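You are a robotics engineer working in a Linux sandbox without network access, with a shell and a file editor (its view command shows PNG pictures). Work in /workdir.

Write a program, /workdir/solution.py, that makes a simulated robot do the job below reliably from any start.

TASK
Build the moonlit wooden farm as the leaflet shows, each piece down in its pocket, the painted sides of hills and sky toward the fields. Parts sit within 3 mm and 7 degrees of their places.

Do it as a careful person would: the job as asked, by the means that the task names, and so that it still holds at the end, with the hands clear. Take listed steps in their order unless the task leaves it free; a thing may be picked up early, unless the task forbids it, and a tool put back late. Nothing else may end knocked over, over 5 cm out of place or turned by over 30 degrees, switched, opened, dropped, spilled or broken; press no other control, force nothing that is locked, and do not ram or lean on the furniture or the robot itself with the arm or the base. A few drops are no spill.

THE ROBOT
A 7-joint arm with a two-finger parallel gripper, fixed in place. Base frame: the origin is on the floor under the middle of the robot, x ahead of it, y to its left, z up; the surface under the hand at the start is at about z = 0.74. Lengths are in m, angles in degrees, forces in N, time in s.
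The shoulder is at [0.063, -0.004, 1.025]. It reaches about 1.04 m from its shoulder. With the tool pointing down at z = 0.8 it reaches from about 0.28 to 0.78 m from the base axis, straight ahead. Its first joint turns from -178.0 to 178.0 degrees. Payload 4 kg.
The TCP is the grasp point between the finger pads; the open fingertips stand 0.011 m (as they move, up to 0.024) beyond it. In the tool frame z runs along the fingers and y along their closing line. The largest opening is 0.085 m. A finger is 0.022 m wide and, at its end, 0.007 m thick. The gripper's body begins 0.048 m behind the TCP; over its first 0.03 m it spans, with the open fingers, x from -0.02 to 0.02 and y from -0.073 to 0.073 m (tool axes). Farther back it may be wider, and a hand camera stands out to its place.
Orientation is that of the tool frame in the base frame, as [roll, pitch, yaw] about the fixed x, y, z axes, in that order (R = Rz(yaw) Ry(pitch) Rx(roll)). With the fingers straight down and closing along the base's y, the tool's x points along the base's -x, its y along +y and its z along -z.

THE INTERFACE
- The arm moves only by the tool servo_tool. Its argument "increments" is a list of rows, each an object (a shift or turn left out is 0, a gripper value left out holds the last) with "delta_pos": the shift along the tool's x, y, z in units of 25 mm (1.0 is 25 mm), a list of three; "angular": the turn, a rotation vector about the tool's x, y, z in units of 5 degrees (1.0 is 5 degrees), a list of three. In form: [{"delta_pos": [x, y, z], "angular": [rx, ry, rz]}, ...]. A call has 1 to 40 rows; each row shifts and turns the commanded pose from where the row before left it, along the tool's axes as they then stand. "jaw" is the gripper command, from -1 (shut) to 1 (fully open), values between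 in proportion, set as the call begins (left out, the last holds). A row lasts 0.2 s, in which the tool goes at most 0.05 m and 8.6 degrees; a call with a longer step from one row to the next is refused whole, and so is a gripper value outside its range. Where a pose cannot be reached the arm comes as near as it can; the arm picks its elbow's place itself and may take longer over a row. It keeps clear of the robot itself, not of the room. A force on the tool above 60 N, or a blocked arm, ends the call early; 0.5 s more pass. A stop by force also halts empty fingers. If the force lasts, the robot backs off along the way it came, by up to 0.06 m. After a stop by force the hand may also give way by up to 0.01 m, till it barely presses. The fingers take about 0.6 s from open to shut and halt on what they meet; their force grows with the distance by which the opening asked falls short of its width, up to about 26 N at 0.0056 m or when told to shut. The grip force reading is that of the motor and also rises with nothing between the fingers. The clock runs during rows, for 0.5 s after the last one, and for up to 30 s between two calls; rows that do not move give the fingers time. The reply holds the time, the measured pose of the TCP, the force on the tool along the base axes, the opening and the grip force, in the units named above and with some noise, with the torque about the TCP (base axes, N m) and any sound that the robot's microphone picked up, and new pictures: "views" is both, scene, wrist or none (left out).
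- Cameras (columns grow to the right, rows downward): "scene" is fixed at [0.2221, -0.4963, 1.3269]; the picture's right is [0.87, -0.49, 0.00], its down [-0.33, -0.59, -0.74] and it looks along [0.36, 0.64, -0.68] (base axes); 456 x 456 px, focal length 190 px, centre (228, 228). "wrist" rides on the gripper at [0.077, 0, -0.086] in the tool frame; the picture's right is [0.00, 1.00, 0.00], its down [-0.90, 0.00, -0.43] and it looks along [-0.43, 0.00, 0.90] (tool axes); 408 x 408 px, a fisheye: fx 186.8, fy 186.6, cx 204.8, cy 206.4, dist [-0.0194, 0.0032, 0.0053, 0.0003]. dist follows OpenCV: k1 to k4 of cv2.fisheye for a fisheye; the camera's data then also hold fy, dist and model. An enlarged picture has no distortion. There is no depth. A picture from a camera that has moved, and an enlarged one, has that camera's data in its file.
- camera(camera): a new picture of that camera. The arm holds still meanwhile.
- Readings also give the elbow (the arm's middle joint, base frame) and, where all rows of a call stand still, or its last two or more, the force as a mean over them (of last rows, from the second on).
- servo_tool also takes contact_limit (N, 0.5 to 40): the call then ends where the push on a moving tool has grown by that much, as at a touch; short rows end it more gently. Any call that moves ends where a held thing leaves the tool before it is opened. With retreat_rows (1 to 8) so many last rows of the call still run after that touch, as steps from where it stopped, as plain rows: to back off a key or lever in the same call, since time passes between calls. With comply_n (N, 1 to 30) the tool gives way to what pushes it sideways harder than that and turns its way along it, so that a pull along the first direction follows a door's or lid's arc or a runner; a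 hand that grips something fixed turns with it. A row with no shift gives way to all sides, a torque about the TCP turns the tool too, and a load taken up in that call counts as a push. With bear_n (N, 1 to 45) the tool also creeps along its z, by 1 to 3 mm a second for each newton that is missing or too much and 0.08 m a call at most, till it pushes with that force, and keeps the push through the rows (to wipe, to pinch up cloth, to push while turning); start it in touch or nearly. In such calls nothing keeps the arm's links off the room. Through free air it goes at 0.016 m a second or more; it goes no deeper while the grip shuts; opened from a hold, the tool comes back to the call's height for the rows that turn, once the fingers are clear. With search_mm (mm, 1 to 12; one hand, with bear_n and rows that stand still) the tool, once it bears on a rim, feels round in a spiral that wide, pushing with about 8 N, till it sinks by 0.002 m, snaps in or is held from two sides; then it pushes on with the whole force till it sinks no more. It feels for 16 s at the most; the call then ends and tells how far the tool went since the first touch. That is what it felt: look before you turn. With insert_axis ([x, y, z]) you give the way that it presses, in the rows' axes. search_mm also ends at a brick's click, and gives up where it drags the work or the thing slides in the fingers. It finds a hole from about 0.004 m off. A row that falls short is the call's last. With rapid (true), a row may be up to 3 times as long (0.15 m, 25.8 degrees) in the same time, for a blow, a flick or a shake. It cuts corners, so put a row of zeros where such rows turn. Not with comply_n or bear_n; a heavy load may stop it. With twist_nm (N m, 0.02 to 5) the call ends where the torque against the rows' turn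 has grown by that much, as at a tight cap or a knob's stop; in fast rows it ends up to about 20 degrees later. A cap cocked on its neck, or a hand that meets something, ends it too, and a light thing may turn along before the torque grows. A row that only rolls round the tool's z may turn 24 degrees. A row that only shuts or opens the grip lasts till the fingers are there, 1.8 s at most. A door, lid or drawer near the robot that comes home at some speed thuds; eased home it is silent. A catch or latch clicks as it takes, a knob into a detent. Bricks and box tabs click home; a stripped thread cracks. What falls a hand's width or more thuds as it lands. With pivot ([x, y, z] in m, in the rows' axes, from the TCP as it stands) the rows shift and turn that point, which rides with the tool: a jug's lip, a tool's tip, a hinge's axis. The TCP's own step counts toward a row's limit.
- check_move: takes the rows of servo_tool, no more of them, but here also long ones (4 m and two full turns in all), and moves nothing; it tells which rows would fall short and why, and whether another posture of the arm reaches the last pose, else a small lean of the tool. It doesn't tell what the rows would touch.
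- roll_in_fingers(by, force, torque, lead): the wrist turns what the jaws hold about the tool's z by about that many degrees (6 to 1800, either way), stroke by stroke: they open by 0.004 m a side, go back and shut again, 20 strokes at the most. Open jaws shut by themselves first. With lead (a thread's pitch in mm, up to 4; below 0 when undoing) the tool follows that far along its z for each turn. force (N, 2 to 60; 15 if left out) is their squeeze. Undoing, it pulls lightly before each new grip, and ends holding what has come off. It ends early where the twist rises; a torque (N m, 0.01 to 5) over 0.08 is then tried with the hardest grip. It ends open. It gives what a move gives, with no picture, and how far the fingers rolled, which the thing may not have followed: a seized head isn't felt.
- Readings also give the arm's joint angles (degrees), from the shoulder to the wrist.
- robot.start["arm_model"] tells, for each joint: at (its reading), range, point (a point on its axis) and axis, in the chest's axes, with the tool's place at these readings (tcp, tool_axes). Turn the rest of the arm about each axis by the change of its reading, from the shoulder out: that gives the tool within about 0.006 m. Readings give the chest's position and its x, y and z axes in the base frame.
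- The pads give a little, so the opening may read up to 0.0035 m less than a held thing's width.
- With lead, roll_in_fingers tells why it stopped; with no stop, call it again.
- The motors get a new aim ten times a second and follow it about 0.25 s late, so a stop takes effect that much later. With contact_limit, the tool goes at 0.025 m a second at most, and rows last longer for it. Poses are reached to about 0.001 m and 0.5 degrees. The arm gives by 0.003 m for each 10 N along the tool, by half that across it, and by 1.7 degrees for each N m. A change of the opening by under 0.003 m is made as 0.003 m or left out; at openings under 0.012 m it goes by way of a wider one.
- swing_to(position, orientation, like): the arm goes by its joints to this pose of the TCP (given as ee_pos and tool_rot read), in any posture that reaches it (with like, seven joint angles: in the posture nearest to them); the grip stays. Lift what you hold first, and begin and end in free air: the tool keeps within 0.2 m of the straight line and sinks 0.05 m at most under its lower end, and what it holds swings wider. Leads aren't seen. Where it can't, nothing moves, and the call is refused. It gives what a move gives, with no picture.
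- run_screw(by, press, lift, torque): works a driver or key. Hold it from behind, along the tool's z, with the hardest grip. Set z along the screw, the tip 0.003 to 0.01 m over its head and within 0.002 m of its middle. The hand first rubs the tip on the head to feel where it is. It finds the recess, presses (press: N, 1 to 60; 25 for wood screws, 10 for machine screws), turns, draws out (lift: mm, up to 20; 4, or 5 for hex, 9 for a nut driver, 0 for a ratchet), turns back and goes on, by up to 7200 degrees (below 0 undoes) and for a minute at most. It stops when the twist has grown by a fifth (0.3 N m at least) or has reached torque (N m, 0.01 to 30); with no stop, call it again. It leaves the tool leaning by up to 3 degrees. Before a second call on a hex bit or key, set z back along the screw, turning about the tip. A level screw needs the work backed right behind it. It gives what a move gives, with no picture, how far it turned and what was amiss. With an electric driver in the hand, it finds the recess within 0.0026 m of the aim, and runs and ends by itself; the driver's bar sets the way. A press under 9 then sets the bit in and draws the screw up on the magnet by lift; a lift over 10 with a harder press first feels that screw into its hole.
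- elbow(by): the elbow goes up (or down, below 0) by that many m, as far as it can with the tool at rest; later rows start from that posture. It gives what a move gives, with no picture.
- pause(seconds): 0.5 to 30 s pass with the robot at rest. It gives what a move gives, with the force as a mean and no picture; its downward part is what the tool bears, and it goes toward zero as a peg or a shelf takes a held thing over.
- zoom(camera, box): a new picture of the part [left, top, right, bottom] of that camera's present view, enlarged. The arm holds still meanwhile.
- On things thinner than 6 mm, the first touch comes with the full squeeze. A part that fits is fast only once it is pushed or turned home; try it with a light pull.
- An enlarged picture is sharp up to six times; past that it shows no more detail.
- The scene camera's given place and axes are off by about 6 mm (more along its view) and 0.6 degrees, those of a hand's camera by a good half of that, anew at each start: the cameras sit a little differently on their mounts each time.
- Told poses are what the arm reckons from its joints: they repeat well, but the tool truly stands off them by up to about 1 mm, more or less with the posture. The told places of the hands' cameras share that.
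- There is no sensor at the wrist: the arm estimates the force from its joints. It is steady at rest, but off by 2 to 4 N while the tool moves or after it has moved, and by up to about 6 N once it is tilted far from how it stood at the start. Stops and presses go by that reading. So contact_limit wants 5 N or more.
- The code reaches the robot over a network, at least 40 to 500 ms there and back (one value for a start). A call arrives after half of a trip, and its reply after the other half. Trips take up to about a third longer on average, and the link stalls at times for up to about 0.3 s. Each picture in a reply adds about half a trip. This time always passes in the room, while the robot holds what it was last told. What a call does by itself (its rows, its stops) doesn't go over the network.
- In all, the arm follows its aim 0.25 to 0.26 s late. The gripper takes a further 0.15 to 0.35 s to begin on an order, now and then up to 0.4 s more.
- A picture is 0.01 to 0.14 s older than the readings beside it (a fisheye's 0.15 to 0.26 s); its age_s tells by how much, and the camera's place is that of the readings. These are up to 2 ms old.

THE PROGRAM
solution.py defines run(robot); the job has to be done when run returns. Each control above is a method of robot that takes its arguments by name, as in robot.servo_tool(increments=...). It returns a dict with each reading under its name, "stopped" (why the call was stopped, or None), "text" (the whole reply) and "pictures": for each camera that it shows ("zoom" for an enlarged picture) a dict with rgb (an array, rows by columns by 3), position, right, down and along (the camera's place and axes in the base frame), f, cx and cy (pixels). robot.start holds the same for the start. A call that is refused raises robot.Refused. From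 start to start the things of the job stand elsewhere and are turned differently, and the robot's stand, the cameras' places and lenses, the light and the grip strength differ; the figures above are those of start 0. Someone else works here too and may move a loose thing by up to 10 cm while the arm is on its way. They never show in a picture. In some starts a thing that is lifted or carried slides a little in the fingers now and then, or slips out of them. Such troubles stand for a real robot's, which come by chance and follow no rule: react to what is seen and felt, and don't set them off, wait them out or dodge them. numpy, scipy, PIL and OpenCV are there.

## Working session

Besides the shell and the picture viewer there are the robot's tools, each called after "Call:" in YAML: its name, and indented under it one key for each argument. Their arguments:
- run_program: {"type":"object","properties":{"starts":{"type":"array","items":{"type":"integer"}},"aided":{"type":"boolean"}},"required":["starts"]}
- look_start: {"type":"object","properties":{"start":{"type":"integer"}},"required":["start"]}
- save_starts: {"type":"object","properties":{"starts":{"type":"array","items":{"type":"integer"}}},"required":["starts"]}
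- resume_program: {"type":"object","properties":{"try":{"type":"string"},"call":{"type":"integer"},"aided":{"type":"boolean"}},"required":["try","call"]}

Start 0 reads:
time: 0.0
ee_pos: [0.327, 0.2668, 1.0836]
tool_rot: [-179.9, 0.0, -179.9]
wrist_force: [0.0, 0.0, 0.0]
torque: [0.0, 0.0, 0.0]
finger_gap: 0.0851
finger_force: 0.0
joint angles: [40.1, 9.4, -5.6, 89.3, 1.0, 81.5, 134.3]
elbow: [0.1152, 0.0401, 1.44]
chest position: [-0.0, -0.0001, 1.0248]
chest axes: [[1.0, 0.0004, 0.0], [-0.0004, 1.0, 0.0], [0.0, 0.0, 1.0]]
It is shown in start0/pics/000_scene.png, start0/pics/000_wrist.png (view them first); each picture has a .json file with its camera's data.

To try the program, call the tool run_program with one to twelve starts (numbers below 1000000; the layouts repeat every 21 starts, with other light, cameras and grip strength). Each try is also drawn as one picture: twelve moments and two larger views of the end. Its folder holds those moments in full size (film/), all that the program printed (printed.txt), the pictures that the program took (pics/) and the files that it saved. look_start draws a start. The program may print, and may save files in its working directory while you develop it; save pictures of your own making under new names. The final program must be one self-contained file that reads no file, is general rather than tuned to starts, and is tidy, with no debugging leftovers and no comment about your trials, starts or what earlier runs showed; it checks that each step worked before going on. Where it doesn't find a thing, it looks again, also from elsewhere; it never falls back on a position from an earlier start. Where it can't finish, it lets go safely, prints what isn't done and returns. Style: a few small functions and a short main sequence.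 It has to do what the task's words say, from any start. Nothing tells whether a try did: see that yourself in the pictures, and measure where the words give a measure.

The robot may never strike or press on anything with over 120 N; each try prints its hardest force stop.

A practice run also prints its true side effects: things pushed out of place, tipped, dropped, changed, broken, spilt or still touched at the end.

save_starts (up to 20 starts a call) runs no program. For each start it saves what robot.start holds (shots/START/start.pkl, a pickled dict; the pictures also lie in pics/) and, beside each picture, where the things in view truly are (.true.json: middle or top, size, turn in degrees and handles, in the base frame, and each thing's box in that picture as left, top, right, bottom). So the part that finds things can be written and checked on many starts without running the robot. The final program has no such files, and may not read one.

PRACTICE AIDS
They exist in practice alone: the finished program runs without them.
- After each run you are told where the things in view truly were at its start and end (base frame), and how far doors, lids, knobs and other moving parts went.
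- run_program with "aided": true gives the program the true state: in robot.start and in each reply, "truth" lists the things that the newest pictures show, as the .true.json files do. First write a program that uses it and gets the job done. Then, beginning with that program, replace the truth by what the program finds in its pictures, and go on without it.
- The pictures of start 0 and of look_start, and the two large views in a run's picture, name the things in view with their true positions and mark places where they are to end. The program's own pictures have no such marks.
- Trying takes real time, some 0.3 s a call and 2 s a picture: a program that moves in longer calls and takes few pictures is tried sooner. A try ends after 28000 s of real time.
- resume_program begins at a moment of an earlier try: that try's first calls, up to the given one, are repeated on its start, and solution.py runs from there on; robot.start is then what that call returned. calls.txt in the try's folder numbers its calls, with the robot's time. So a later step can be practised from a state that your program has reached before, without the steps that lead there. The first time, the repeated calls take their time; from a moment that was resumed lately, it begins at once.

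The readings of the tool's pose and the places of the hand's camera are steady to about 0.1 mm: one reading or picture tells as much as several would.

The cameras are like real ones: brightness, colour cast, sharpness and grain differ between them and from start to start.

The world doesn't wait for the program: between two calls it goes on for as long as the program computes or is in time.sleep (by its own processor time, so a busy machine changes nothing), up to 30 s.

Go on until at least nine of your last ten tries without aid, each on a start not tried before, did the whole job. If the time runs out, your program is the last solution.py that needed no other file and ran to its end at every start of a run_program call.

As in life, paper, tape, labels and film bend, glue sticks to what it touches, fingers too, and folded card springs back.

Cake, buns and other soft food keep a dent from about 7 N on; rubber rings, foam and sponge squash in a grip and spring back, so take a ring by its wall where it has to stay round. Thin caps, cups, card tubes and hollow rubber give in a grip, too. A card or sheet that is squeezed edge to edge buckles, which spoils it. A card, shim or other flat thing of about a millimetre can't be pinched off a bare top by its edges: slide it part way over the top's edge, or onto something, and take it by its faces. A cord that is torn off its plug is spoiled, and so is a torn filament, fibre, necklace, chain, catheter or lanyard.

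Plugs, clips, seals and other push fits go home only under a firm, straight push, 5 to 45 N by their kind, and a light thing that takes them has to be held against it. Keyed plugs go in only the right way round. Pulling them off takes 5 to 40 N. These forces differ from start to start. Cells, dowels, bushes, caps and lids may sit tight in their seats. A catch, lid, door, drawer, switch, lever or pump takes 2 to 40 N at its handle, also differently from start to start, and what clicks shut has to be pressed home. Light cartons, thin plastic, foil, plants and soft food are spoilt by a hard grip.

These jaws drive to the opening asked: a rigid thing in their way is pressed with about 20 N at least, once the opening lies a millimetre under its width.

```bash
cd /workdir && ls -laR . | head -50 && cat start0/pics/*.json && nproc && free -g && python3 -c "import cv2, scipy, numpy; print(cv2.__version__, scipy.__version__, numpy.__version__)"
```

```text
.:
total 16
drwxr-xr-x  4 agent agent 4096 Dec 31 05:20 .
drwxr-xr-x 22 root  root  4096 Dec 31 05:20 ..
drwxr-xr-x  2 agent agent 4096 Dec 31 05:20 pics
drwxr-xr-x  3 agent agent 4096 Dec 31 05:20 start0

./pics:
total 8
drwxr-xr-x 2 agent agent 4096 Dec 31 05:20 .
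drwxr-xr-x 4 agent agent 4096 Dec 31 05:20 ..

./start0:
total 12
drwxr-xr-x 3 agent agent 4096 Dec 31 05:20 .
drwxr-xr-x 4 agent agent 4096 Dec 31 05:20 ..
drwxr-xr-x 2 agent agent 4096 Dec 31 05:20 pics

./start0/pics:
total 564
drwxr-xr-x 2 agent agent   4096 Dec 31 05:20 .
drwxr-xr-x 3 agent agent   4096 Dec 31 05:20 ..
-rw-r--r-- 1 agent agent    199 Jan  1  1970 000_scene.json
-rw-r--r-- 1 agent agent 320643 Jan  1  1970 000_scene.png
-rw-r--r-- 1 agent agent    268 Jan  1  1970 000_wrist.json
-rw-r--r-- 1 agent agent 237193 Jan  1  1970 000_wrist.png
{"position": [0.2221, -0.4963, 1.3269], "right": [0.8736, -0.4866, 0.0], "down": [-0.3299, -0.5922, -0.7352], "along": [0.3577, 0.6423, -0.6779], "f": 190.0, "cx": 228.0, "cy": 228.0, "age_s": 0.033}{"position": [0.2508, 0.2668, 1.1688], "right": [-0.0024, 1.0, -0.001], "down": [0.9032, 0.0026, 0.4292], "along": [0.4292, 0.0, -0.9032], "f": 186.8, "cx": 204.8, "cy": 206.4, "fy": 186.6, "dist": [-0.0194, 0.0032, 0.0053, 0.0003], "model": "fisheye", "age_s": 0.196}2
               total        used        free      shared  buff/cache   available
Mem:               3           0           3           0           0           3
Swap:              0           0           0
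4.12.0 1.16.1 2.3.5
```

View /workdir/start0/pics/000_scene.png

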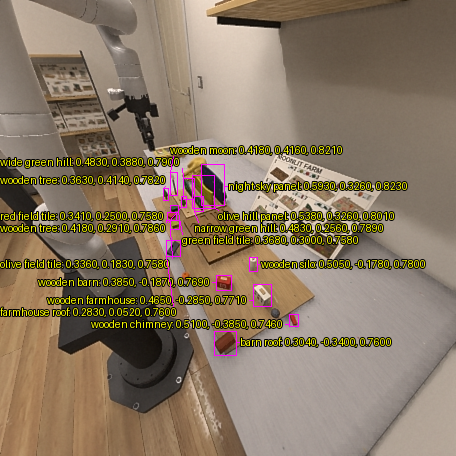

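View /workdir/start0/pics/000_wrist.png

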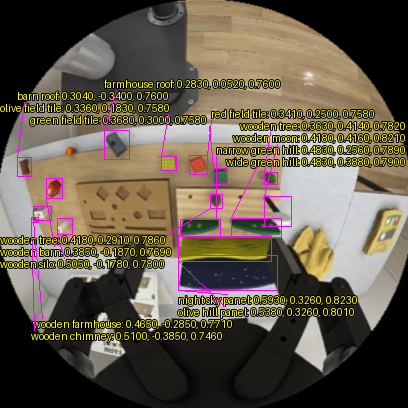

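Call:
save_starts:
  starts: [0,1,2,3,4,5,6,7,8,9,10,11,12,13,14,15,16,17,18,19]

```text
shots/0: start.pkl, pics/000_scene.true.json, pics/000_wrist.true.json
shots/1: start.pkl, pics/000_scene.true.json, pics/000_wrist.true.json
shots/2: start.pkl, pics/000_scene.true.json, pics/000_wrist.true.json
shots/3: start.pkl, pics/000_scene.true.json, pics/000_wrist.true.json
shots/4: start.pkl, pics/000_scene.true.json, pics/000_wrist.true.json
shots/5: start.pkl, pics/000_scene.true.json, pics/000_wrist.true.json
shots/6: start.pkl, pics/000_scene.true.json, pics/000_wrist.true.json
shots/7: start.pkl, pics/000_scene.true.json, pics/000_wrist.true.json
shots/8: start.pkl, pics/000_scene.true.json, pics/000_wrist.true.json
shots/9: start.pkl, pics/000_scene.true.json, pics/000_wrist.true.json
shots/10: start.pkl, pics/000_scene.true.json, pics/000_wrist.true.json
shots/11: start.pkl, pics/000_scene.true.json, pics/000_wrist.true.json
shots/12: start.pkl, pics/000_scene.true.json, pics/000_wrist.true.json
shots/13: start.pkl, pics/000_scene.true.json, pics/000_wrist.true.json
shots/14: start.pkl, pics/000_scene.true.json, pics/000_wrist.true.json
shots/15: start.pkl, pics/000_scene.true.json, pics/000_wrist.true.json
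shots/16: start.pkl, pics/000_scene.true.json, pics/000_wrist.true.json
shots/17: start.pkl, pics/000_scene.true.json, pics/000_wrist.true.json
shots/18: start.pkl, pics/000_scene.true.json, pics/000_wrist.true.json
shots/19: start.pkl, pics/000_scene.true.json, pics/000_wrist.true.json
```

Call:
look_start:
  start: 1

```text
time: 0.0
ee_pos: [0.3254, -0.3249, 1.0968]
tool_rot: [180.0, 0.0, 180.0]
wrist_force: [0.0, 0.0, 0.0]
torque: [0.0, 0.0, 0.0]
finger_gap: 0.0853
finger_force: 0.1
joint angles: [-47.6, 14.5, 4.6, 80.1, -1.2, 85.4, -127.9]
elbow: [0.1279, -0.0821, 1.4321]
chest position: [-0.0, 0.0002, 1.0246]
chest axes: [[1.0, 0.0, 0.0], [0.0, 1.0, 0.0], [0.0, 0.0, 1.0]]
pictures: runs/002_start1/pics/000_scene.png, runs/002_start1/pics/000_wrist.png
```

```bash
cd /workdir && ls shots/0 shots/0/pics && python3 -c "
import json,pickle
for c in ['scene','wrist']:
    d=json.load(open(f'shots/0/pics/000_{c}.true.json'))
    print(type(d))
    if isinstance(d,dict):
        for k,v in d.items():
            if isinstance(v,list):
                for x in v: print(k,x)
            else: print(k,v)
    else:
        for x in d: print(x)
s=pickle.load(open('shots/0/start.pkl','rb'))
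for k,v in s.items():
    if k!='pictures': print(k,v)
for c,p in s['pictures'].items():
    print(c,{k:(v if k!='rgb' else v.shape) for k,v in p.items()})
"
```

```text
shots/0:
pics
start.pkl

shots/0/pics:
000_scene.json
000_scene.png
000_scene.true.json
000_wrist.json
000_wrist.png
000_wrist.true.json
<class 'dict'>
time_s 0.0
things {'name': 'night sky panel', 'centre': [0.593, 0.326, 0.823], 'size': [0.24, 0.009, 0.139], 'yaw': -90.0, 'tilt': 0, 'foot_top_z': [0.753, 0.892], 'box': [201, 164, 224, 205]}
things {'name': 'olive hill panel', 'centre': [0.538, 0.326, 0.801], 'size': [0.24, 0.009, 0.096], 'yaw': -90.0, 'tilt': 0, 'foot_top_z': [0.753, 0.849], 'box': [192, 175, 214, 208]}
things {'name': 'wide green hill', 'centre': [0.483, 0.388, 0.79], 'size': [0.115, 0.009, 0.074], 'yaw': -90.0, 'tilt': 0, 'foot_top_z': [0.753, 0.827], 'box': [183, 178, 194, 199]}
things {'name': 'narrow green hill', 'centre': [0.483, 0.256, 0.789], 'size': [0.09, 0.009, 0.072], 'yaw': -90.0, 'tilt': 0, 'foot_top_z': [0.753, 0.825], 'box': [194, 196, 203, 211]}
things {'name': 'wooden moon', 'centre': [0.418, 0.416, 0.821], 'size': [0.04, 0.008, 0.136], 'yaw': -90.0, 'tilt': 0, 'foot_top_z': [0.753, 0.889], 'box': [170, 172, 177, 195]}
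things {'name': 'wooden tree', 'centre': [0.363, 0.414, 0.782], 'size': [0.026, 0.026, 0.066], 'yaw': 59.0, 'tilt': 0, 'foot_top_z': [0.749, 0.815], 'box': [163, 188, 168, 200]}
things {'name': 'wooden tree', 'centre': [0.418, 0.291, 0.786], 'size': [0.026, 0.026, 0.066], 'yaw': -90.0, 'tilt': 0, 'foot_top_z': [0.753, 0.819], 'box': [181, 196, 186, 207]}
things {'name': 'green field tile', 'centre': [0.368, 0.3, 0.758], 'size': [0.03, 0.03, 0.018], 'yaw': 6.0, 'tilt': 0, 'foot_top_z': [0.749, 0.767], 'box': [170, 205, 178, 212]}
things {'name': 'red field tile', 'centre': [0.341, 0.25, 0.758], 'size': [0.03, 0.03, 0.018], 'yaw': -154.0, 'tilt': 0, 'foot_top_z': [0.749, 0.767], 'box': [167, 212, 176, 220]}
things {'name': 'olive field tile', 'centre': [0.336, 0.183, 0.758], 'size': [0.03, 0.03, 0.018], 'yaw': 89.0, 'tilt': 0, 'foot_top_z': [0.749, 0.767], 'box': [170, 220, 179, 229]}
things {'name': 'wooden barn', 'centre': [0.385, -0.187, 0.769], 'size': [0.044, 0.026, 0.041], 'yaw': 136.0, 'tilt': 0, 'foot_top_z': [0.749, 0.79], 'box': [216, 275, 231, 290]}
things {'name': 'barn roof', 'centre': [0.304, -0.34, 0.76], 'size': [0.05, 0.032, 0.023], 'yaw': -174.0, 'tilt': 0, 'foot_top_z': [0.749, 0.772], 'box': [214, 331, 236, 355]}
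things {'name': 'wooden farmhouse', 'centre': [0.465, -0.285, 0.771], 'size': [0.05, 0.026, 0.045], 'yaw': -87.0, 'tilt': 0, 'foot_top_z': [0.749, 0.794], 'box': [253, 284, 271, 306]}
things {'name': 'farmhouse roof', 'centre': [0.283, 0.052, 0.76], 'size': [0.056, 0.032, 0.025], 'yaw': -142.0, 'tilt': 13, 'foot_top_z': [0.74, 0.779], 'box': [166, 240, 180, 256]}
things {'name': 'wooden chimney', 'centre': [0.51, -0.385, 0.746], 'size': [0.012, 0.012, 0.028], 'yaw': 70.0, 'tilt': 90, 'foot_top_z': [0.74, 0.752], 'box': [289, 314, 298, 326]}
things {'name': 'wooden silo', 'centre': [0.505, -0.178, 0.78], 'size': [0.022, 0.022, 0.062], 'yaw': -107.0, 'tilt': 0, 'foot_top_z': [0.749, 0.811], 'box': [249, 257, 257, 271]}
<class 'dict'>
time_s 0.0
things {'name': 'night sky panel', 'centre': [0.593, 0.326, 0.823], 'size': [0.24, 0.009, 0.139], 'yaw': -90.0, 'tilt': 0, 'foot_top_z': [0.753, 0.892], 'box': [178, 255, 277, 290]}
things {'name': 'olive hill panel', 'centre': [0.538, 0.326, 0.801], 'size': [0.24, 0.009, 0.096], 'yaw': -90.0, 'tilt': 0, 'foot_top_z': [0.753, 0.849], 'box': [178, 236, 271, 261]}
things {'name': 'wide green hill', 'centre': [0.483, 0.388, 0.79], 'size': [0.115, 0.009, 0.074], 'yaw': -90.0, 'tilt': 0, 'foot_top_z': [0.753, 0.827], 'box': [231, 218, 281, 237]}
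things {'name': 'narrow green hill', 'centre': [0.483, 0.256, 0.789], 'size': [0.09, 0.009, 0.072], 'yaw': -90.0, 'tilt': 0, 'foot_top_z': [0.753, 0.825], 'box': [180, 219, 220, 236]}
things {'name': 'wooden moon', 'centre': [0.418, 0.416, 0.821], 'size': [0.04, 0.008, 0.136], 'yaw': -90.0, 'tilt': 0, 'foot_top_z': [0.753, 0.889], 'box': [264, 196, 291, 226]}
things {'name': 'wooden tree', 'centre': [0.363, 0.414, 0.782], 'size': [0.026, 0.026, 0.066], 'yaw': 59.0, 'tilt': 0, 'foot_top_z': [0.749, 0.815], 'box': [264, 172, 277, 184]}
things {'name': 'wooden tree', 'centre': [0.418, 0.291, 0.786], 'size': [0.026, 0.026, 0.066], 'yaw': -90.0, 'tilt': 0, 'foot_top_z': [0.753, 0.819], 'box': [210, 194, 222, 208]}
things {'name': 'green field tile', 'centre': [0.368, 0.3, 0.758], 'size': [0.03, 0.03, 0.018], 'yaw': 6.0, 'tilt': 0, 'foot_top_z': [0.749, 0.767], 'box': [213, 168, 227, 184]}
things {'name': 'red field tile', 'centre': [0.341, 0.25, 0.758], 'size': [0.03, 0.03, 0.018], 'yaw': -154.0, 'tilt': 0, 'foot_top_z': [0.749, 0.767], 'box': [189, 155, 207, 174]}
things {'name': 'olive field tile', 'centre': [0.336, 0.183, 0.758], 'size': [0.03, 0.03, 0.018], 'yaw': 89.0, 'tilt': 0, 'foot_top_z': [0.749, 0.767], 'box': [161, 156, 176, 170]}
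things {'name': 'wooden barn', 'centre': [0.385, -0.187, 0.769], 'size': [0.044, 0.026, 0.041], 'yaw': 136.0, 'tilt': 0, 'foot_top_z': [0.749, 0.79], 'box': [46, 178, 62, 198]}
things {'name': 'barn roof', 'centre': [0.304, -0.34, 0.76], 'size': [0.05, 0.032, 0.023], 'yaw': -174.0, 'tilt': 0, 'foot_top_z': [0.749, 0.772], 'box': [17, 157, 31, 176]}
things {'name': 'wooden farmhouse', 'centre': [0.465, -0.285, 0.771], 'size': [0.05, 0.026, 0.045], 'yaw': -87.0, 'tilt': 0, 'foot_top_z': [0.749, 0.794], 'box': [33, 206, 51, 220]}
things {'name': 'farmhouse roof', 'centre': [0.283, 0.052, 0.76], 'size': [0.056, 0.032, 0.025], 'yaw': -142.0, 'tilt': 13, 'foot_top_z': [0.74, 0.779], 'box': [104, 130, 129, 159]}
things {'name': 'wooden chimney', 'centre': [0.51, -0.385, 0.746], 'size': [0.012, 0.012, 0.028], 'yaw': 70.0, 'tilt': 90, 'foot_top_z': [0.74, 0.752], 'box': [31, 217, 38, 222]}
things {'name': 'wooden silo', 'centre': [0.505, -0.178, 0.78], 'size': [0.022, 0.022, 0.062], 'yaw': -107.0, 'tilt': 0, 'foot_top_z': [0.749, 0.811], 'box': [57, 218, 72, 234]}
stopped None
text time: 0.0
ee_pos: [0.327, 0.2668, 1.0836]
tool_rot: [-179.9, 0.0, -179.9]
wrist_force: [0.0, 0.0, 0.0]
torque: [0.0, 0.0, 0.0]
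finger_gap: 0.0851
finger_force: 0.0
joint angles: [40.1, 9.4, -5.6, 89.3, 1.0, 81.5, 134.3]
elbow: [0.1152, 0.0401, 1.44]
chest position: [-0.0, -0.0001, 1.0248]
chest axes: [[1.0, 0.0004, 0.0], [-0.0004, 1.0, 0.0], [0.0, 0.0, 1.0]]
time 0.0
ee_pos [0.327, 0.2668, 1.0836]
tool_rot [-179.9, 0.0, -179.9]
wrist_force [0.0, 0.0, 0.0]
torque [0.0, 0.0, 0.0]
finger_gap 0.0851
finger_force 0.0
joint angles [40.1, 9.4, -5.6, 89.3, 1.0, 81.5, 134.3]
elbow [0.1152, 0.0401, 1.44]
chest position [-0.0, -0.0001, 1.0248]
chest axes [[1.0, 0.0004, 0.0], [-0.0004, 1.0, 0.0], [0.0, 0.0, 1.0]]
arm_model {'at': [40.09, 9.38, -5.63, 89.26, 0.98, 81.51, 134.3], 'range': [[-175.0, 175.0], [-126.0, 126.0], [-175.0, 175.0], [2.0, 145.0], [-175.0, 175.0], [-117.0, 117.0], [-175.0, 175.0]], 'point': [[0.06, 0.0, -0.1284], [0.0635, -0.0041, 0.0], [0.0938, 0.0131, 0.2076], [0.1155, 0.0396, 0.4152], [0.2546, 0.1918, 0.3842], [0.3276, 0.2669, 0.3684], [0.3273, 0.2667, 0.2009]], 'axis': [[0.0, 0.0, 1.0], [-0.6439, 0.7651, 0.0], [-0.1247, -0.1049, -0.9866], [-0.7148, 0.6991, 0.016], [-0.6896, -0.7086, 0.1494], [-0.7167, 0.6974, -0.0009], [0.0006, 0.0019, 1.0]], 'slides': [False, False, False, False, False, False, False], 'tcp': [0.3273, 0.2665, 0.0589], 'tool_axes': [[-1.0, -0.0014, 0.0006], [-0.0014, 1.0, -0.0019], [-0.0006, -0.0019, -1.0]]}
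scene {'position': array([ 0.2221, -0.4963,  1.3269]), 'right': array([ 0.8736, -0.4866,  0.    ]), 'down': array([-0.3299, -0.5922, -0.7352]), 'along': array([ 0.3577,  0.6423, -0.6779]), 'f': 190.0, 'cx': 228.0, 'cy': 228.0, 'age_s': 0.033, 'rgb': (456, 456, 3)}
wrist {'position': array([0.2508, 0.2668, 1.1688]), 'right': array([-0.0024,  1.    , -0.001 ]), 'down': array([0.9032, 0.0026, 0.4292]), 'along': array([ 0.4292,  0.    , -0.9032]), 'f': 186.8, 'cx': 204.8, 'cy': 206.4, 'fy': 186.6, 'dist': array([-0.0194,  0.0032,  0.0053,  0.0003]), 'model': 'fisheye', 'age_s': 0.196, 'rgb': (408, 408, 3)}
```

View /workdir/runs/002_start1/pics/000_scene.png

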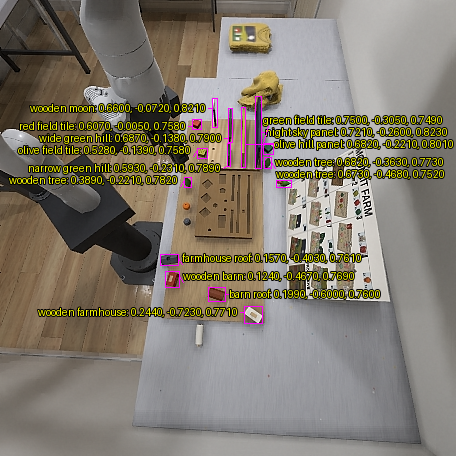

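View /workdir/runs/002_start1/pics/000_wrist.png

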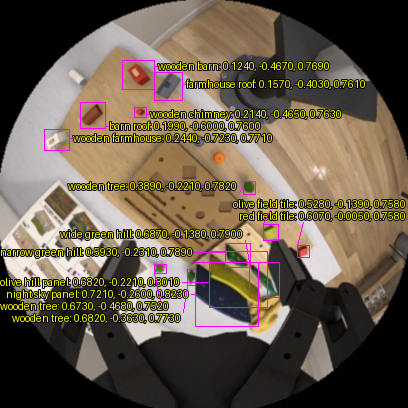

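```bash
cd /workdir && cat > tab.py <<'E'
import json,pickle,collections
T=collections.defaultdict(list)
for s in range(21):
    seen={}
    try:
        for c in ['scene','wrist']:
            d=json.load(open(f'shots/{s}/pics/000_{c}.true.json'))
            for k in d:
                if k not in('time_s','things'): print(s,k,d[k])
            for t in d['things']:
                seen[(t['name'],tuple(t.get('centre',t.get('top',[]))))]=t
    except FileNotFoundError: continue
    for t in seen.values(): T[t['name']].append((s,t))
for n,l in T.items():
    print(n,len(l),set(tuple(t['size']) for s,t in l), set(k for s,t in l for k in t)-{'name','centre','size','yaw','tilt','foot_top_z','box'})
    print('   ',' | '.join(f"{s}:{t['centre'][0]*1000:.0f},{t['centre'][1]*1000:.0f} y{t['yaw']:.0f} t{t['tilt']} z{t['foot_top_z'][0]*1000-740:.0f}" for s,t in l))
E
python3 tab.py
```

```text
night sky panel 20 {(0.24, 0.009, 0.139)} set()
    0:593,326 y-90 t0 z13 | 1:721,-260 y-135 t0 z13 | 2:685,-154 y-135 t0 z13 | 3:614,-224 y-135 t0 z13 | 4:543,276 y-90 t0 z13 | 5:685,-154 y-135 t0 z13 | 6:295,756 y-45 t0 z13 | 7:543,376 y-90 t0 z13 | 8:685,-295 y-135 t0 z13 | 9:721,-189 y-135 t0 z13 | 10:685,-224 y-135 t0 z13 | 11:756,-224 y-135 t0 z13 | 12:685,-224 y-135 t0 z13 | 13:685,-224 y-135 t0 z13 | 14:721,-189 y-135 t0 z13 | 15:721,-118 y-135 t0 z13 | 16:685,-295 y-135 t0 z13 | 17:685,-154 y-135 t0 z13 | 18:721,-118 y-135 t0 z13 | 19:650,-189 y-135 t0 z13
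olive hill panel 20 {(0.24, 0.009, 0.096)} set()
    0:538,326 y-90 t0 z13 | 1:682,-221 y-135 t0 z13 | 2:646,-115 y-135 t0 z13 | 3:576,-185 y-135 t0 z13 | 4:488,276 y-90 t0 z13 | 5:646,-115 y-135 t0 z13 | 6:256,717 y-45 t0 z13 | 7:488,376 y-90 t0 z13 | 8:646,-256 y-135 t0 z13 | 9:682,-150 y-135 t0 z13 | 10:646,-185 y-135 t0 z13 | 11:717,-185 y-135 t0 z13 | 12:646,-185 y-135 t0 z13 | 13:646,-185 y-135 t0 z13 | 14:682,-150 y-135 t0 z13 | 15:682,-79 y-135 t0 z13 | 16:646,-256 y-135 t0 z13 | 17:646,-115 y-135 t0 z13 | 18:682,-79 y-135 t0 z13 | 19:611,-150 y-135 t0 z13
wide green hill 20 {(0.115, 0.009, 0.074)} set()
    0:483,388 y-90 t0 z13 | 1:687,-138 y-135 t0 z13 | 2:651,-32 y-135 t0 z13 | 3:581,-103 y-135 t0 z13 | 4:433,338 y-90 t0 z13 | 5:651,-32 y-135 t0 z13 | 6:173,722 y-45 t0 z13 | 7:433,438 y-90 t0 z13 | 8:651,-173 y-135 t0 z13 | 9:687,-67 y-135 t0 z13 | 10:651,-103 y-135 t0 z13 | 11:722,-103 y-135 t0 z13 | 12:651,-103 y-135 t0 z13 | 13:651,-103 y-135 t0 z13 | 14:687,-67 y-135 t0 z13 | 15:687,3 y-135 t0 z13 | 16:651,-173 y-135 t0 z13 | 17:651,-32 y-135 t0 z13 | 18:687,4 y-135 t0 z13 | 19:616,-67 y-135 t0 z13
narrow green hill 20 {(0.09, 0.009, 0.072)} set()
    0:483,256 y-90 t0 z13 | 1:593,-231 y-135 t0 z13 | 2:558,-125 y-135 t0 z13 | 3:487,-196 y-135 t0 z13 | 4:433,206 y-90 t0 z13 | 5:558,-125 y-135 t0 z13 | 6:267,629 y-45 t0 z13 | 7:433,306 y-90 t0 z13 | 8:558,-267 y-135 t0 z13 | 9:593,-161 y-135 t0 z13 | 10:558,-196 y-135 t0 z13 | 11:629,-196 y-135 t0 z13 | 12:558,-196 y-135 t0 z13 | 13:558,-196 y-135 t0 z13 | 14:593,-161 y-135 t0 z13 | 15:593,-90 y-135 t0 z13 | 16:558,-267 y-135 t0 z13 | 17:558,-125 y-135 t0 z13 | 18:593,-90 y-135 t0 z13 | 19:523,-161 y-135 t0 z13
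wooden moon 20 {(0.04, 0.008, 0.136)} set()
    0:418,416 y-90 t0 z13 | 1:660,-72 y-135 t0 z13 | 2:625,34 y-135 t0 z13 | 3:554,-37 y-135 t0 z13 | 4:368,366 y-90 t0 z13 | 5:625,34 y-135 t0 z13 | 6:107,696 y-45 t0 z13 | 7:368,466 y-90 t0 z13 | 8:625,-107 y-135 t0 z13 | 9:660,-2 y-135 t0 z13 | 10:625,-37 y-135 t0 z13 | 11:696,-37 y-135 t0 z13 | 12:625,-37 y-135 t0 z13 | 13:625,-37 y-135 t0 z13 | 14:660,-2 y-135 t0 z13 | 15:660,69 y-135 t0 z13 | 16:625,-108 y-135 t0 z13 | 17:625,34 y-135 t0 z13 | 18:660,69 y-135 t0 z13 | 19:590,-1 y-135 t0 z13
wooden tree 57 {(0.026, 0.026, 0.066)} set()
    0:363,414 y59 t0 z9 | 0:418,291 y-90 t0 z13 | 1:389,-221 y-67 t0 z9 | 1:673,-468 y-148 t108 z-16 | 1:682,-363 y69 t0 z0 | 2:579,-12 y-135 t0 z13 | 2:524,-29 y2 t0 z9 | 2:621,-376 y-63 t108 z-12 | 3:503,-354 y-49 t0 z9 | 3:349,-139 y-83 t0 z9 | 3:561,-330 y142 t0 z0 | 4:391,301 y-131 t108 z8 | 4:590,80 y49 t0 z0 | 4:368,181 y-90 t0 z13 | 5:346,-137 y94 t0 z9 | 5:500,16 y-96 t0 z9 | 5:441,-72 y-112 t0 z9 | 6:121,644 y-44 t0 z9 | 6:54,647 y46 t0 z9 | 6:196,506 y34 t0 z9 | 7:368,401 y-90 t0 z13 | 7:294,108 y-135 t0 z9 | 8:677,-354 y-96 t0 z0 | 8:506,-187 y-4 t0 z9 | 8:567,-481 y-130 t0 z0 | 9:769,-217 y57 t0 z0 | 9:572,-90 y-135 t0 z13 | 9:354,-183 y-139 t0 z9 | 10:386,-171 y-156 t0 z9 | 10:579,-83 y-45 t0 z13 | 10:730,-245 y-128 t0 z0 | 11:544,-84 y-83 t0 z9 | 11:607,-125 y-135 t0 z13 | 11:721,-332 y39 t0 z0 | 12:583,-357 y-173 t0 z9 | 12:489,-72 y-22 t0 z9 | 12:525,-408 y47 t0 z9 | 13:397,-164 y57 t0 z9 | 13:537,-125 y-135 t0 z13 | 13:356,-186 y-32 t0 z9 | 14:427,-130 y-169 t0 z9 | 14:685,-295 y-8 t0 z0 | 14:520,-31 y117 t0 z9 | 15:529,-11 y-88 t0 z9 | 15:748,-273 y93 t108 z-13 | 15:642,-249 y-3 t0 z0 | 16:529,-132 y-62 t0 z9 | 16:537,-196 y-135 t0 z13 | 16:431,-204 y62 t0 z9 | 17:431,-59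 y-64 t0 z9 | 17:537,-55 y-135 t0 z13 | 18:614,23 y-135 t0 z13 | 18:572,-19 y-135 t0 z13 | 18:440,-54 y132 t0 z9 | 19:544,-47 y-135 t0 z13 | 19:407,-96 y-115 t0 z9 | 19:500,-361 y-112 t0 z9
green field tile 20 {(0.03, 0.03, 0.018)} set()
    0:368,300 y6 t0 z9 | 1:750,-305 y-89 t0 z0 | 2:489,13 y-114 t0 z9 | 3:443,-30 y-92 t0 z9 | 4:290,287 y-54 t0 z9 | 5:383,-84 y82 t0 z9 | 6:263,426 y145 t0 z9 | 7:315,407 y160 t0 z9 | 8:517,-129 y-135 t0 z9 | 9:544,-12 y-135 t0 z9 | 10:520,-76 y-103 t0 z9 | 11:579,-47 y-135 t0 z9 | 12:642,-326 y-70 t19 z-1 | 13:508,-47 y-135 t0 z9 | 14:371,-173 y-6 t0 z9 | 15:399,-76 y126 t0 z9 | 16:652,-387 y-69 t19 z-1 | 17:578,93 y-56 t0 z9 | 18:561,71 y94 t0 z9 | 19:473,-12 y-135 t0 z9
red field tile 20 {(0.03, 0.03, 0.018)} set()
    0:341,250 y-154 t0 z9 | 1:607,-5 y-70 t0 z9 | 2:588,76 y-58 t0 z9 | 3:520,1 y-100 t0 z9 | 4:284,79 y48 t0 z9 | 5:588,78 y-64 t0 z9 | 6:105,590 y-28 t0 z9 | 7:294,471 y40 t0 z9 | 8:547,-64 y-180 t0 z9 | 9:593,37 y-135 t0 z9 | 10:558,2 y-135 t0 z9 | 11:639,-23 y146 t0 z9 | 12:591,1 y-4 t0 z9 | 13:558,2 y-135 t0 z9 | 14:581,9 y-14 t0 z9 | 15:578,73 y-124 t0 z9 | 16:559,-89 y41 t0 z9 | 17:375,-117 y140 t0 z9 | 18:625,113 y176 t0 z9 | 19:554,26 y-135 t0 z9
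olive field tile 20 {(0.03, 0.03, 0.018)} set()
    0:336,183 y89 t0 z9 | 1:528,-139 y29 t0 z9 | 2:409,-74 y180 t0 z9 | 3:383,-82 y70 t0 z9 | 4:291,137 y147 t0 z9 | 5:459,-26 y-135 t0 z9 | 6:151,532 y76 t0 z9 | 7:279,197 y47 t0 z9 | 8:402,-225 y-144 t0 z9 | 9:516,-78 y89 t0 z9 | 10:341,-216 y152 t0 z9 | 11:514,-136 y-173 t0 z9 | 12:340,-219 y-29 t0 z9 | 13:441,-113 y-156 t0 z9 | 14:494,-103 y-122 t0 z9 | 15:513,45 y38 t0 z9 | 16:500,-172 y137 t0 z9 | 17:487,-33 y70 t0 z9 | 18:502,-8 y-17 t0 z9 | 19:298,-185 y83 t0 z9
wooden barn 20 {(0.044, 0.026, 0.041)} set()
    0:385,-187 y136 t0 z9 | 1:124,-467 y-146 t0 z9 | 2:2,-385 y-69 t13 z0 | 3:136,-433 y49 t0 z9 | 4:273,-106 y19 t0 z9 | 5:254,-583 y157 t0 z9 | 6:616,438 y-25 t0 z9 | 7:384,-114 y53 t0 z9 | 8:71,-468 y172 t17 z-1 | 9:295,-591 y102 t0 z9 | 10:256,-549 y149 t0 z9 | 11:190,-658 y98 t15 z0 | 12:365,-545 y-50 t0 z9 | 13:146,-643 y55 t0 z9 | 14:245,-675 y-148 t0 z9 | 15:153,-289 y177 t0 z9 | 16:351,-629 y73 t0 z9 | 17:140,-365 y-114 t0 z9 | 18:242,-577 y-39 t0 z9 | 19:154,-626 y68 t0 z9
barn roof 20 {(0.05, 0.032, 0.023)} set()
    0:304,-340 y-174 t0 z9 | 1:199,-600 y120 t0 z9 | 2:138,-556 y-144 t0 z9 | 3:110,-368 y14 t0 z9 | 4:249,-180 y174 t0 z9 | 5:20,-481 y-149 t14 z0 | 6:315,347 y149 t0 z9 | 7:227,-165 y-83 t20 z0 | 8:250,-656 y-64 t0 z9 | 9:68,-424 y-73 t0 z9 | 10:62,-440 y-57 t0 z9 | 11:128,-441 y-65 t0 z9 | 12:185,-288 y-39 t16 z0 | 13:232,-545 y-15 t0 z9 | 14:212,-518 y-135 t0 z9 | 15:269,-166 y-25 t0 z9 | 16:178,-361 y167 t13 z0 | 17:73,-344 y125 t0 z9 | 18:125,-508 y94 t16 z0 | 19:220,-457 y-94 t0 z9
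wooden farmhouse 20 {(0.05, 0.026, 0.045)} set()
    0:465,-285 y-87 t0 z9 | 1:244,-723 y104 t0 z9 | 2:156,-397 y146 t0 z9 | 3:255,-563 y179 t0 z9 | 4:376,-285 y-84 t0 z9 | 5:32,-392 y21 t0 z9 | 6:475,199 y-164 t0 z9 | 7:424,-298 y12 t0 z9 | 8:185,-700 y104 t0 z9 | 9:289,-415 y180 t0 z9 | 10:244,-641 y-68 t0 z9 | 11:405,-551 y25 t0 z9 | 12:225,-535 y-133 t0 z9 | 13:231,-629 y125 t0 z9 | 14:138,-576 y65 t0 z9 | 15:213,-554 y42 t0 z9 | 16:101,-469 y79 t0 z9 | 17:225,-349 y-74 t0 z9 | 18:94,-383 y-9 t0 z9 | 19:114,-568 y-74 t0 z9
farmhouse roof 20 {(0.056, 0.032, 0.025)} set()
    0:283,52 y-142 t13 z0 | 1:157,-403 y-35 t0 z9 | 2:268,-514 y-78 t0 z9 | 3:167,-249 y-126 t0 z9 | 4:504,-226 y-149 t0 z9 | 5:160,-306 y100 t0 z9 | 6:542,267 y-154 t0 z9 | 7:391,-209 y32 t0 z9 | 8:1,-543 y141 t15 z0 | 9:144,-540 y154 t0 z9 | 10:124,-626 y-90 t0 z9 | 11:273,-315 y76 t0 z9 | 12:143,-549 y153 t0 z9 | 13:141,-475 y90 t0 z9 | 14:120,-430 y49 t0 z9 | 15:84,-474 y51 t14 z0 | 16:129,-687 y133 t0 z9 | 17:221,-233 y-95 t0 z9 | 18:367,-449 y-145 t0 z9 | 19:88,-447 y178 t0 z9
wooden chimney 17 {(0.012, 0.012, 0.028)} set()
    0:510,-385 y70 t90 z0 | 1:214,-465 y37 t0 z9 | 3:177,-629 y56 t0 z9 | 4:328,-410 y-96 t0 z9 | 5:204,-198 y-117 t0 z0 | 6:672,195 y-49 t0 z9 | 7:394,-334 y93 t90 z0 | 9:233,-301 y-2 t0 z9 | 10:206,-315 y-112 t0 z9 | 11:107,-540 y73 t0 z9 | 12:254,-470 y-70 t0 z9 | 13:126,-605 y-75 t0 z9 | 14:187,-325 y-172 t0 z9 | 16:210,-749 y101 t0 z9 | 17:245,-557 y29 t0 z9 | 18:250,-440 y-12 t0 z9 | 19:311,-546 y67 t0 z9
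wooden silo 6 {(0.022, 0.022, 0.062)} set()
    0:505,-178 y-107 t0 z9 | 2:92,-390 y131 t0 z9 | 7:556,84 y102 t0 z9 | 8:49,-593 y-46 t0 z9 | 15:190,-466 y159 t0 z9 | 17:117,-452 y-148 t0 z9
```

Call:
save_starts:
  starts: [20,21,22]

```text
shots/20: start.pkl, pics/000_scene.true.json, pics/000_wrist.true.json
shots/21: start.pkl, pics/000_scene.true.json, pics/000_wrist.true.json
shots/22: start.pkl, pics/000_scene.true.json, pics/000_wrist.true.json
```

```bash
cd /workdir && mkdir -p dev && cat > dev/base.py <<'E'
import numpy as np, cv2, pickle
from scipy.spatial.transform import Rotation as Rot

class Arm:
    def __init__(s, robot):
        s.robot = robot; s.last = robot.start
    @property
    def p(s): return np.array(s.last['ee_pos'], float)
    @property
    def R(s): return Rot.from_euler('xyz', s.last['tool_rot'], degrees=True).as_matrix()
    def rows(s, p, R, step=0.045, turn=8.0):
        p0, R0 = s.p, s.R
        rv = Rot.from_matrix(R0.T @ R).as_rotvec()
        n = max(1, int(np.ceil(max(np.linalg.norm(p - p0) / step, np.degrees(np.linalg.norm(rv)) / turn))))
        out = []
        for i in range(n):
            Ri = R0 @ Rot.from_rotvec(rv * i / n).as_matrix()
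            out.append({'delta_pos': (Ri.T @ (p - p0) / n / 0.025).tolist(), 'angular': (np.degrees(rv) / n / 5).tolist()})
        return out
    def move(s, p, R=None, step=0.045, **kw):
        R = s.R if R is None else R
        rows = s.rows(np.array(p, float), R, step)
        for i in range(0, len(rows), 40):
            s.last = s.robot.servo_tool(increments=rows[i:i + 40], **kw)
        return s.last

def down(yaw, pitch=0):
    # yaw 0: tool x along -X, camera behind, looking toward +X
    return Rot.from_euler('z', yaw, degrees=True).as_matrix() @ Rot.from_euler('y', -pitch, degrees=True).as_matrix() @ np.diag([-1., 1, -1])
E
cat dev/base.py > solution.py; cat >> solution.py <<'E'

def run(robot):
    a = Arm(robot)
    print(robot.start.keys())
    r = robot.zoom(camera='scene', box=[240,140,380,280])
    print(r['text'], {k:(v if k!='rgb' else v.shape) for k,v in r['pictures']['zoom'].items()})
    r = a.move([0.52,-0.1,1.05], down(0, 15), views='wrist')
    print(r['text'])
    for box in ([104,60,304,260],):
        r = robot.zoom(camera='wrist', box=box)
        print(r['text'], {k:(v if k!='rgb' else v.shape) for k,v in r['pictures']['zoom'].items()})
    r = a.move([0.47,0.03,0.92], down(0, -20), views='both')
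    print(r['text'])
    r = robot.zoom(camera='wrist', box=[84,60,324,300])
    print(r['text'])
    print(r.get('truth'))
E
```

```text
(no output)
```

Call:
run_program:
  starts: [0]
  aided: true

```text
start 0: the program ran to its end; ended at 7 s after 5 calls; force stops 0; side effects: none; picture: runs/004_start0/film.png
truly, at the start (base frame, m): night sky panel middle [0.593, 0.326, 0.823], turned -90.0 degrees; olive hill panel middle [0.538, 0.326, 0.801], turned -90.0 degrees; wide green hill middle [0.483, 0.388, 0.79], turned -90.0 degrees; narrow green hill middle [0.483, 0.256, 0.789], turned -90.0 degrees; wooden moon middle [0.418, 0.416, 0.821], turned -90.0 degrees; wooden tree middle [0.363, 0.414, 0.782], turned 59.0 degrees; wooden tree middle [0.418, 0.291, 0.786], turned -90.0 degrees; green field tile middle [0.368, 0.3, 0.758], turned 6.0 degrees; red field tile middle [0.341, 0.25, 0.758], turned -154.0 degrees; olive field tile middle [0.336, 0.183, 0.758], turned 89.0 degrees; wooden barn middle [0.385, -0.187, 0.769], turned 136.0 degrees; barn roof middle [0.304, -0.34, 0.76], turned -174.0 degrees; wooden farmhouse middle [0.465, -0.285, 0.771], turned -87.0 degrees; farmhouse roof middle [0.283, 0.052, 0.76], turned -142.0 degrees; wooden chimney middle [0.51, -0.385, 0.746], turned 70.0 degrees; wooden silo middle [0.505, -0.178, 0.78], turned -107.0 degrees
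truly, at the end (base frame, m): night sky panel middle [0.593, 0.326, 0.823], turned -90.0 degrees; olive hill panel middle [0.538, 0.326, 0.801], turned -90.0 degrees; wide green hill middle [0.483, 0.388, 0.79], turned -90.0 degrees; narrow green hill middle [0.483, 0.256, 0.789], turned -90.0 degrees; wooden moon middle [0.418, 0.416, 0.821], turned -90.0 degrees; wooden tree middle [0.363, 0.414, 0.782], turned 59.0 degrees; wooden tree middle [0.418, 0.291, 0.786], turned -90.0 degrees; green field tile middle [0.368, 0.3, 0.758], turned 6.0 degrees; red field tile middle [0.341, 0.25, 0.758], turned -154.0 degrees; olive field tile middle [0.336, 0.183, 0.758], turned 89.0 degrees; wooden barn middle [0.385, -0.187, 0.769], turned 136.0 degrees; barn roof middle [0.304, -0.34, 0.76], turned -174.0 degrees; wooden farmhouse middle [0.465, -0.285, 0.771], turned -87.0 degrees; farmhouse roof middle [0.283, 0.052, 0.76], turned -142.0 degrees; wooden chimney middle [0.51, -0.385, 0.746], turned 70.0 degrees; wooden silo middle [0.505, -0.178, 0.78], turned -107.0 degrees
 z of: [360.0, -50.0]
chest position: [-0.0, -0.0001, 1.0248]
chest axes: [[1.0, 0.0, 0.0], [0.0, 1.0, 0.0], [0.0, 0.0, 1.0]]
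1.05 times; it has an f, cx and cy of its own
[{'name': 'night sky panel', 'centre': [0.593, 0.326, 0.823], 'size': [0.24, 0.009, 0.139], 'yaw': -90.0, 'tilt': 0, 'foot_top_z': [0.753, 0.892]}, {'name': 'olive hill panel', 'centre': [0.538, 0.326, 0.801], 'size': [0.24, 0.009, 0.096], 'yaw': -90.0, 'tilt': 0, 'foot_top_z': [0.753, 0.849]}, {'name': 'wide green hill', 'centre': [0.483, 0.388, 0.79], 'size': [0.115, 0.009, 0.074], 'yaw': -90.0, 'tilt': 0, 'foot_top_z': [0.753, 0.827]}, {'name': 'narrow green hill', 'centre': [0.483, 0.256, 0.789], 'size': [0.09, 0.009, 0.072], 'yaw': -90.0, 'tilt': 0, 'foot_top_z': [0.753, 0.825]}, {'name': 'wooden moon', 'centre': [0.418, 0.416, 0.821], 'size': [0.04, 0.008, 0.136], 'yaw': -90.0, 'tilt': 0, 'foot_top_z': [0.753, 0.889]}, {'name': 'wooden tree', 'centre': [0.363, 0.414, 0.782], 'size': [0.026, 0.026, 0.066], 'yaw': 59.0, 'tilt': 0, 'foot_top_z': [0.749, 0.815]}, {'name': 'wooden tree', 'centre': [0.418, 0.291, 0.786], 'size': [0.026, 0.026, 0.066], 'yaw': -90.0, 'tilt': 0, 'foot_top_z': [0.753, 0.819]}, {'name': 'green field tile', 'centre': [0.368, 0.3, 0.758], 'size': [0.03, 0.03, 0.018], 'yaw': 6.0, 'tilt': 0, 'foot_top_z': [0.749, 0.767]}, {'name': 'red field tile', 'centre': [0.341, 0.25, 0.758], 'size': [0.03, 0.03, 0.018], 'yaw': -154.0, 'tilt': 0, 'foot_top_z': [0.749, 0.767]}, {'name': 'olive field tile', 'centre': [0.336, 0.183, 0.758], 'size': [0.03, 0.03, 0.018], 'yaw': 89.0, 'tilt': 0, 'foot_top_z': [0.749, 0.767]}, {'name': 'wooden barn', 'centre': [0.385, -0.187, 0.769], 'size': [0.044, 0.026, 0.041], 'yaw': 136.0, 'tilt': 0, 'foot_top_z': [0.749, 0.79]}, {'name': 'barn roof', 'centre': [0.304, -0.34, 0.76], 'size': [0.05, 0.032, 0.023], 'yaw': -174.0, 'tilt': 0, 'foot_top_z': [0.749, 0.772]}, {'name': 'wooden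 farmhouse', 'centre': [0.465, -0.285, 0.771], 'size': [0.05, 0.026, 0.045], 'yaw': -87.0, 'tilt': 0, 'foot_top_z': [0.749, 0.794]}, {'name': 'farmhouse roof', 'centre': [0.283, 0.052, 0.76], 'size': [0.056, 0.032, 0.025], 'yaw': -142.0, 'tilt': 13, 'foot_top_z': [0.74, 0.779]}, {'name': 'wooden chimney', 'centre': [0.51, -0.385, 0.746], 'size': [0.012, 0.012, 0.028], 'yaw': 70.0, 'tilt': 90, 'foot_top_z': [0.74, 0.752]}, {'name': 'wooden silo', 'centre': [0.505, -0.178, 0.78], 'size': [0.022, 0.022, 0.062], 'yaw': -107.0, 'tilt': 0, 'foot_top_z': [0.749, 0.811]}]
```

```bash
cd /workdir/runs/004_start0 && ls -R . && cat printed.txt calls.txt | cut -c1-600 | head -90; cat pics/*zoom*.json | cut -c1-1500
```

```text
.:
calls.txt
film
film.png
pics
printed.txt
solution.py

./film:
00_0s.png
01_0s.png
02_0s.png
03_7s.png
04_7s.png
05_7s.png
06_7s.png
07_7s.png
08_7s.png
09_7s.png
10_7s.png
11_7s.png

./pics:
000_scene.json
000_scene.png
000_wrist.json
000_wrist.png
001_zoom.json
001_zoom.png
002_wrist.json
002_wrist.png
003_zoom.json
003_zoom.png
004_scene.json
004_scene.png
004_wrist.json
004_wrist.png
005_zoom.json
005_zoom.png
dict_keys(['stopped', 'text', 'time', 'ee_pos', 'tool_rot', 'wrist_force', 'torque', 'finger_gap', 'finger_force', 'joint angles', 'elbow', 'chest position', 'chest axes', 'truth', 'pictures', 'arm_model'])
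3.26 times; it has an f, cx and cy of its own {'position': array([ 0.2221, -0.4963,  1.3269]), 'right': array([ 0.8736, -0.4866,  0.    ]), 'down': array([-0.3299, -0.5922, -0.7352]), 'along': array([ 0.3577,  0.6423, -0.6779]), 'f': 618.9, 'cx': -39.1, 'cy': 286.6, 'age_s': 0.016, 'rgb': (456, 456, 3)}
time: 4.3
ee_pos: [0.5197, -0.0993, 1.0501]
tool_rot: [-179.9, 14.8, -180.0]
wrist_force: [0.6, -0.5, 1.0]
torque: [0.09, 0.24, -0.14]
finger_gap: 0.0851
finger_force: 0.2
joint angles: [-56.8, 21.7, -59.0, 92.1, 20.5, 62.4, 174.6]
elbow: [0.1359, -0.1312, 1.4179]
joints allow a turn about the tool's z of: [360.0, -40.0]
chest position: [-0.0, -0.0001, 1.0248]
chest axes: [[1.0, 0.0, 0.0], [0.0, 1.0, 0.0], [0.0, 0.0, 1.0]]
1.36 times; it has an f, cx and cy of its own {'position': array([ 0.424 , -0.099 ,  1.1131]), 'right': array([ 8.0e-04,  1.0e+00, -1.6e-03]), 'down': array([7.636e-01, 5.000e-04, 6.457e-01]), 'along': array([ 0.6457, -0.0017, -0.7636]), 'f': 253.3, 'cx': 205.9, 'cy': 311.6, 'age_s': 0.207, 'rgb': (408, 408, 3)}
time: 6.8
ee_pos: [0.4715, 0.0282, 0.9208]
tool_rot: [180.0, -20.0, -179.9]
wrist_force: [-0.3, 1.4, 0.5]
torque: [-0.01, 0.03, -0.06]
finger_gap: 0.0851
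finger_force: 0.1
joint angles: [-23.8, 45.3, -49.7, 82.8, 25.6, 85.8, 151.7]
elbow: [0.3282, -0.1258, 1.324]
joints allow a turn about the tool's z of: [360.0, -50.0]
chest position: [-0.0, -0.0001, 1.0248]
chest axes: [[1.0, 0.0, 0.0], [0.0, 1.0, 0.0], [0.0, 0.0, 1.0]]
1.05 times; it has an f, cx and cy of its own
[{'name': 'night sky panel', 'centre': [0.593, 0.326, 0.823], 'size': [0.24, 0.009, 0.139], 'yaw': -90.0, 'tilt': 0, 'foot_top_z': [0.753, 0.892]}, {'name': 'olive hill panel', 'centre': [0.538, 0.326, 0.801], 'size': [0.24, 0.009, 0.096], 'yaw': -90.0, 'tilt': 0, 'foot_top_z': [0.753, 0.849]}, {'name': 'wide green hill', 'centre': [0.483, 0.388, 0.79], 'size': [0.115, 0.009, 0.074], 'yaw': -90.0, 'tilt': 0, 'foot_top_z': [0.753, 0.827]}, {'name': 'narrow green hill', 'centre': [0.483, 0.256, 0.789], 'size': [0.09, 0.009, 0.072], 'yaw': -90.0, 'tilt': 0, 'foot_top_z': [0.753, 0.825]}, {'name':
1 0.1 s zoom
2 4.3 s servo_tool
3 4.4 s zoom
4 6.8 s servo_tool
5 6.9 s zoom
{"position": [0.2221, -0.4963, 1.3269], "right": [0.8736, -0.4866, 0.0], "down": [-0.3299, -0.5922, -0.7352], "along": [0.3577, 0.6423, -0.6779], "f": 618.9, "cx": -39.1, "cy": 286.6, "age_s": 0.016}{"position": [0.424, -0.099, 1.1131], "right": [0.0008, 1.0, -0.0016], "down": [0.7636, 0.0005, 0.6457], "along": [0.6457, -0.0017, -0.7636], "f": 253.3, "cx": 205.9, "cy": 311.6, "age_s": 0.207}{"position": [0.4291, 0.0286, 1.0271], "right": [-0.0022, 1.0, 0.0012], "down": [0.9955, 0.0021, 0.0952], "along": [0.0952, 0.0013, -0.9955], "f": 195.8, "cx": 205.9, "cy": 263.7, "age_s": 0.21}
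```

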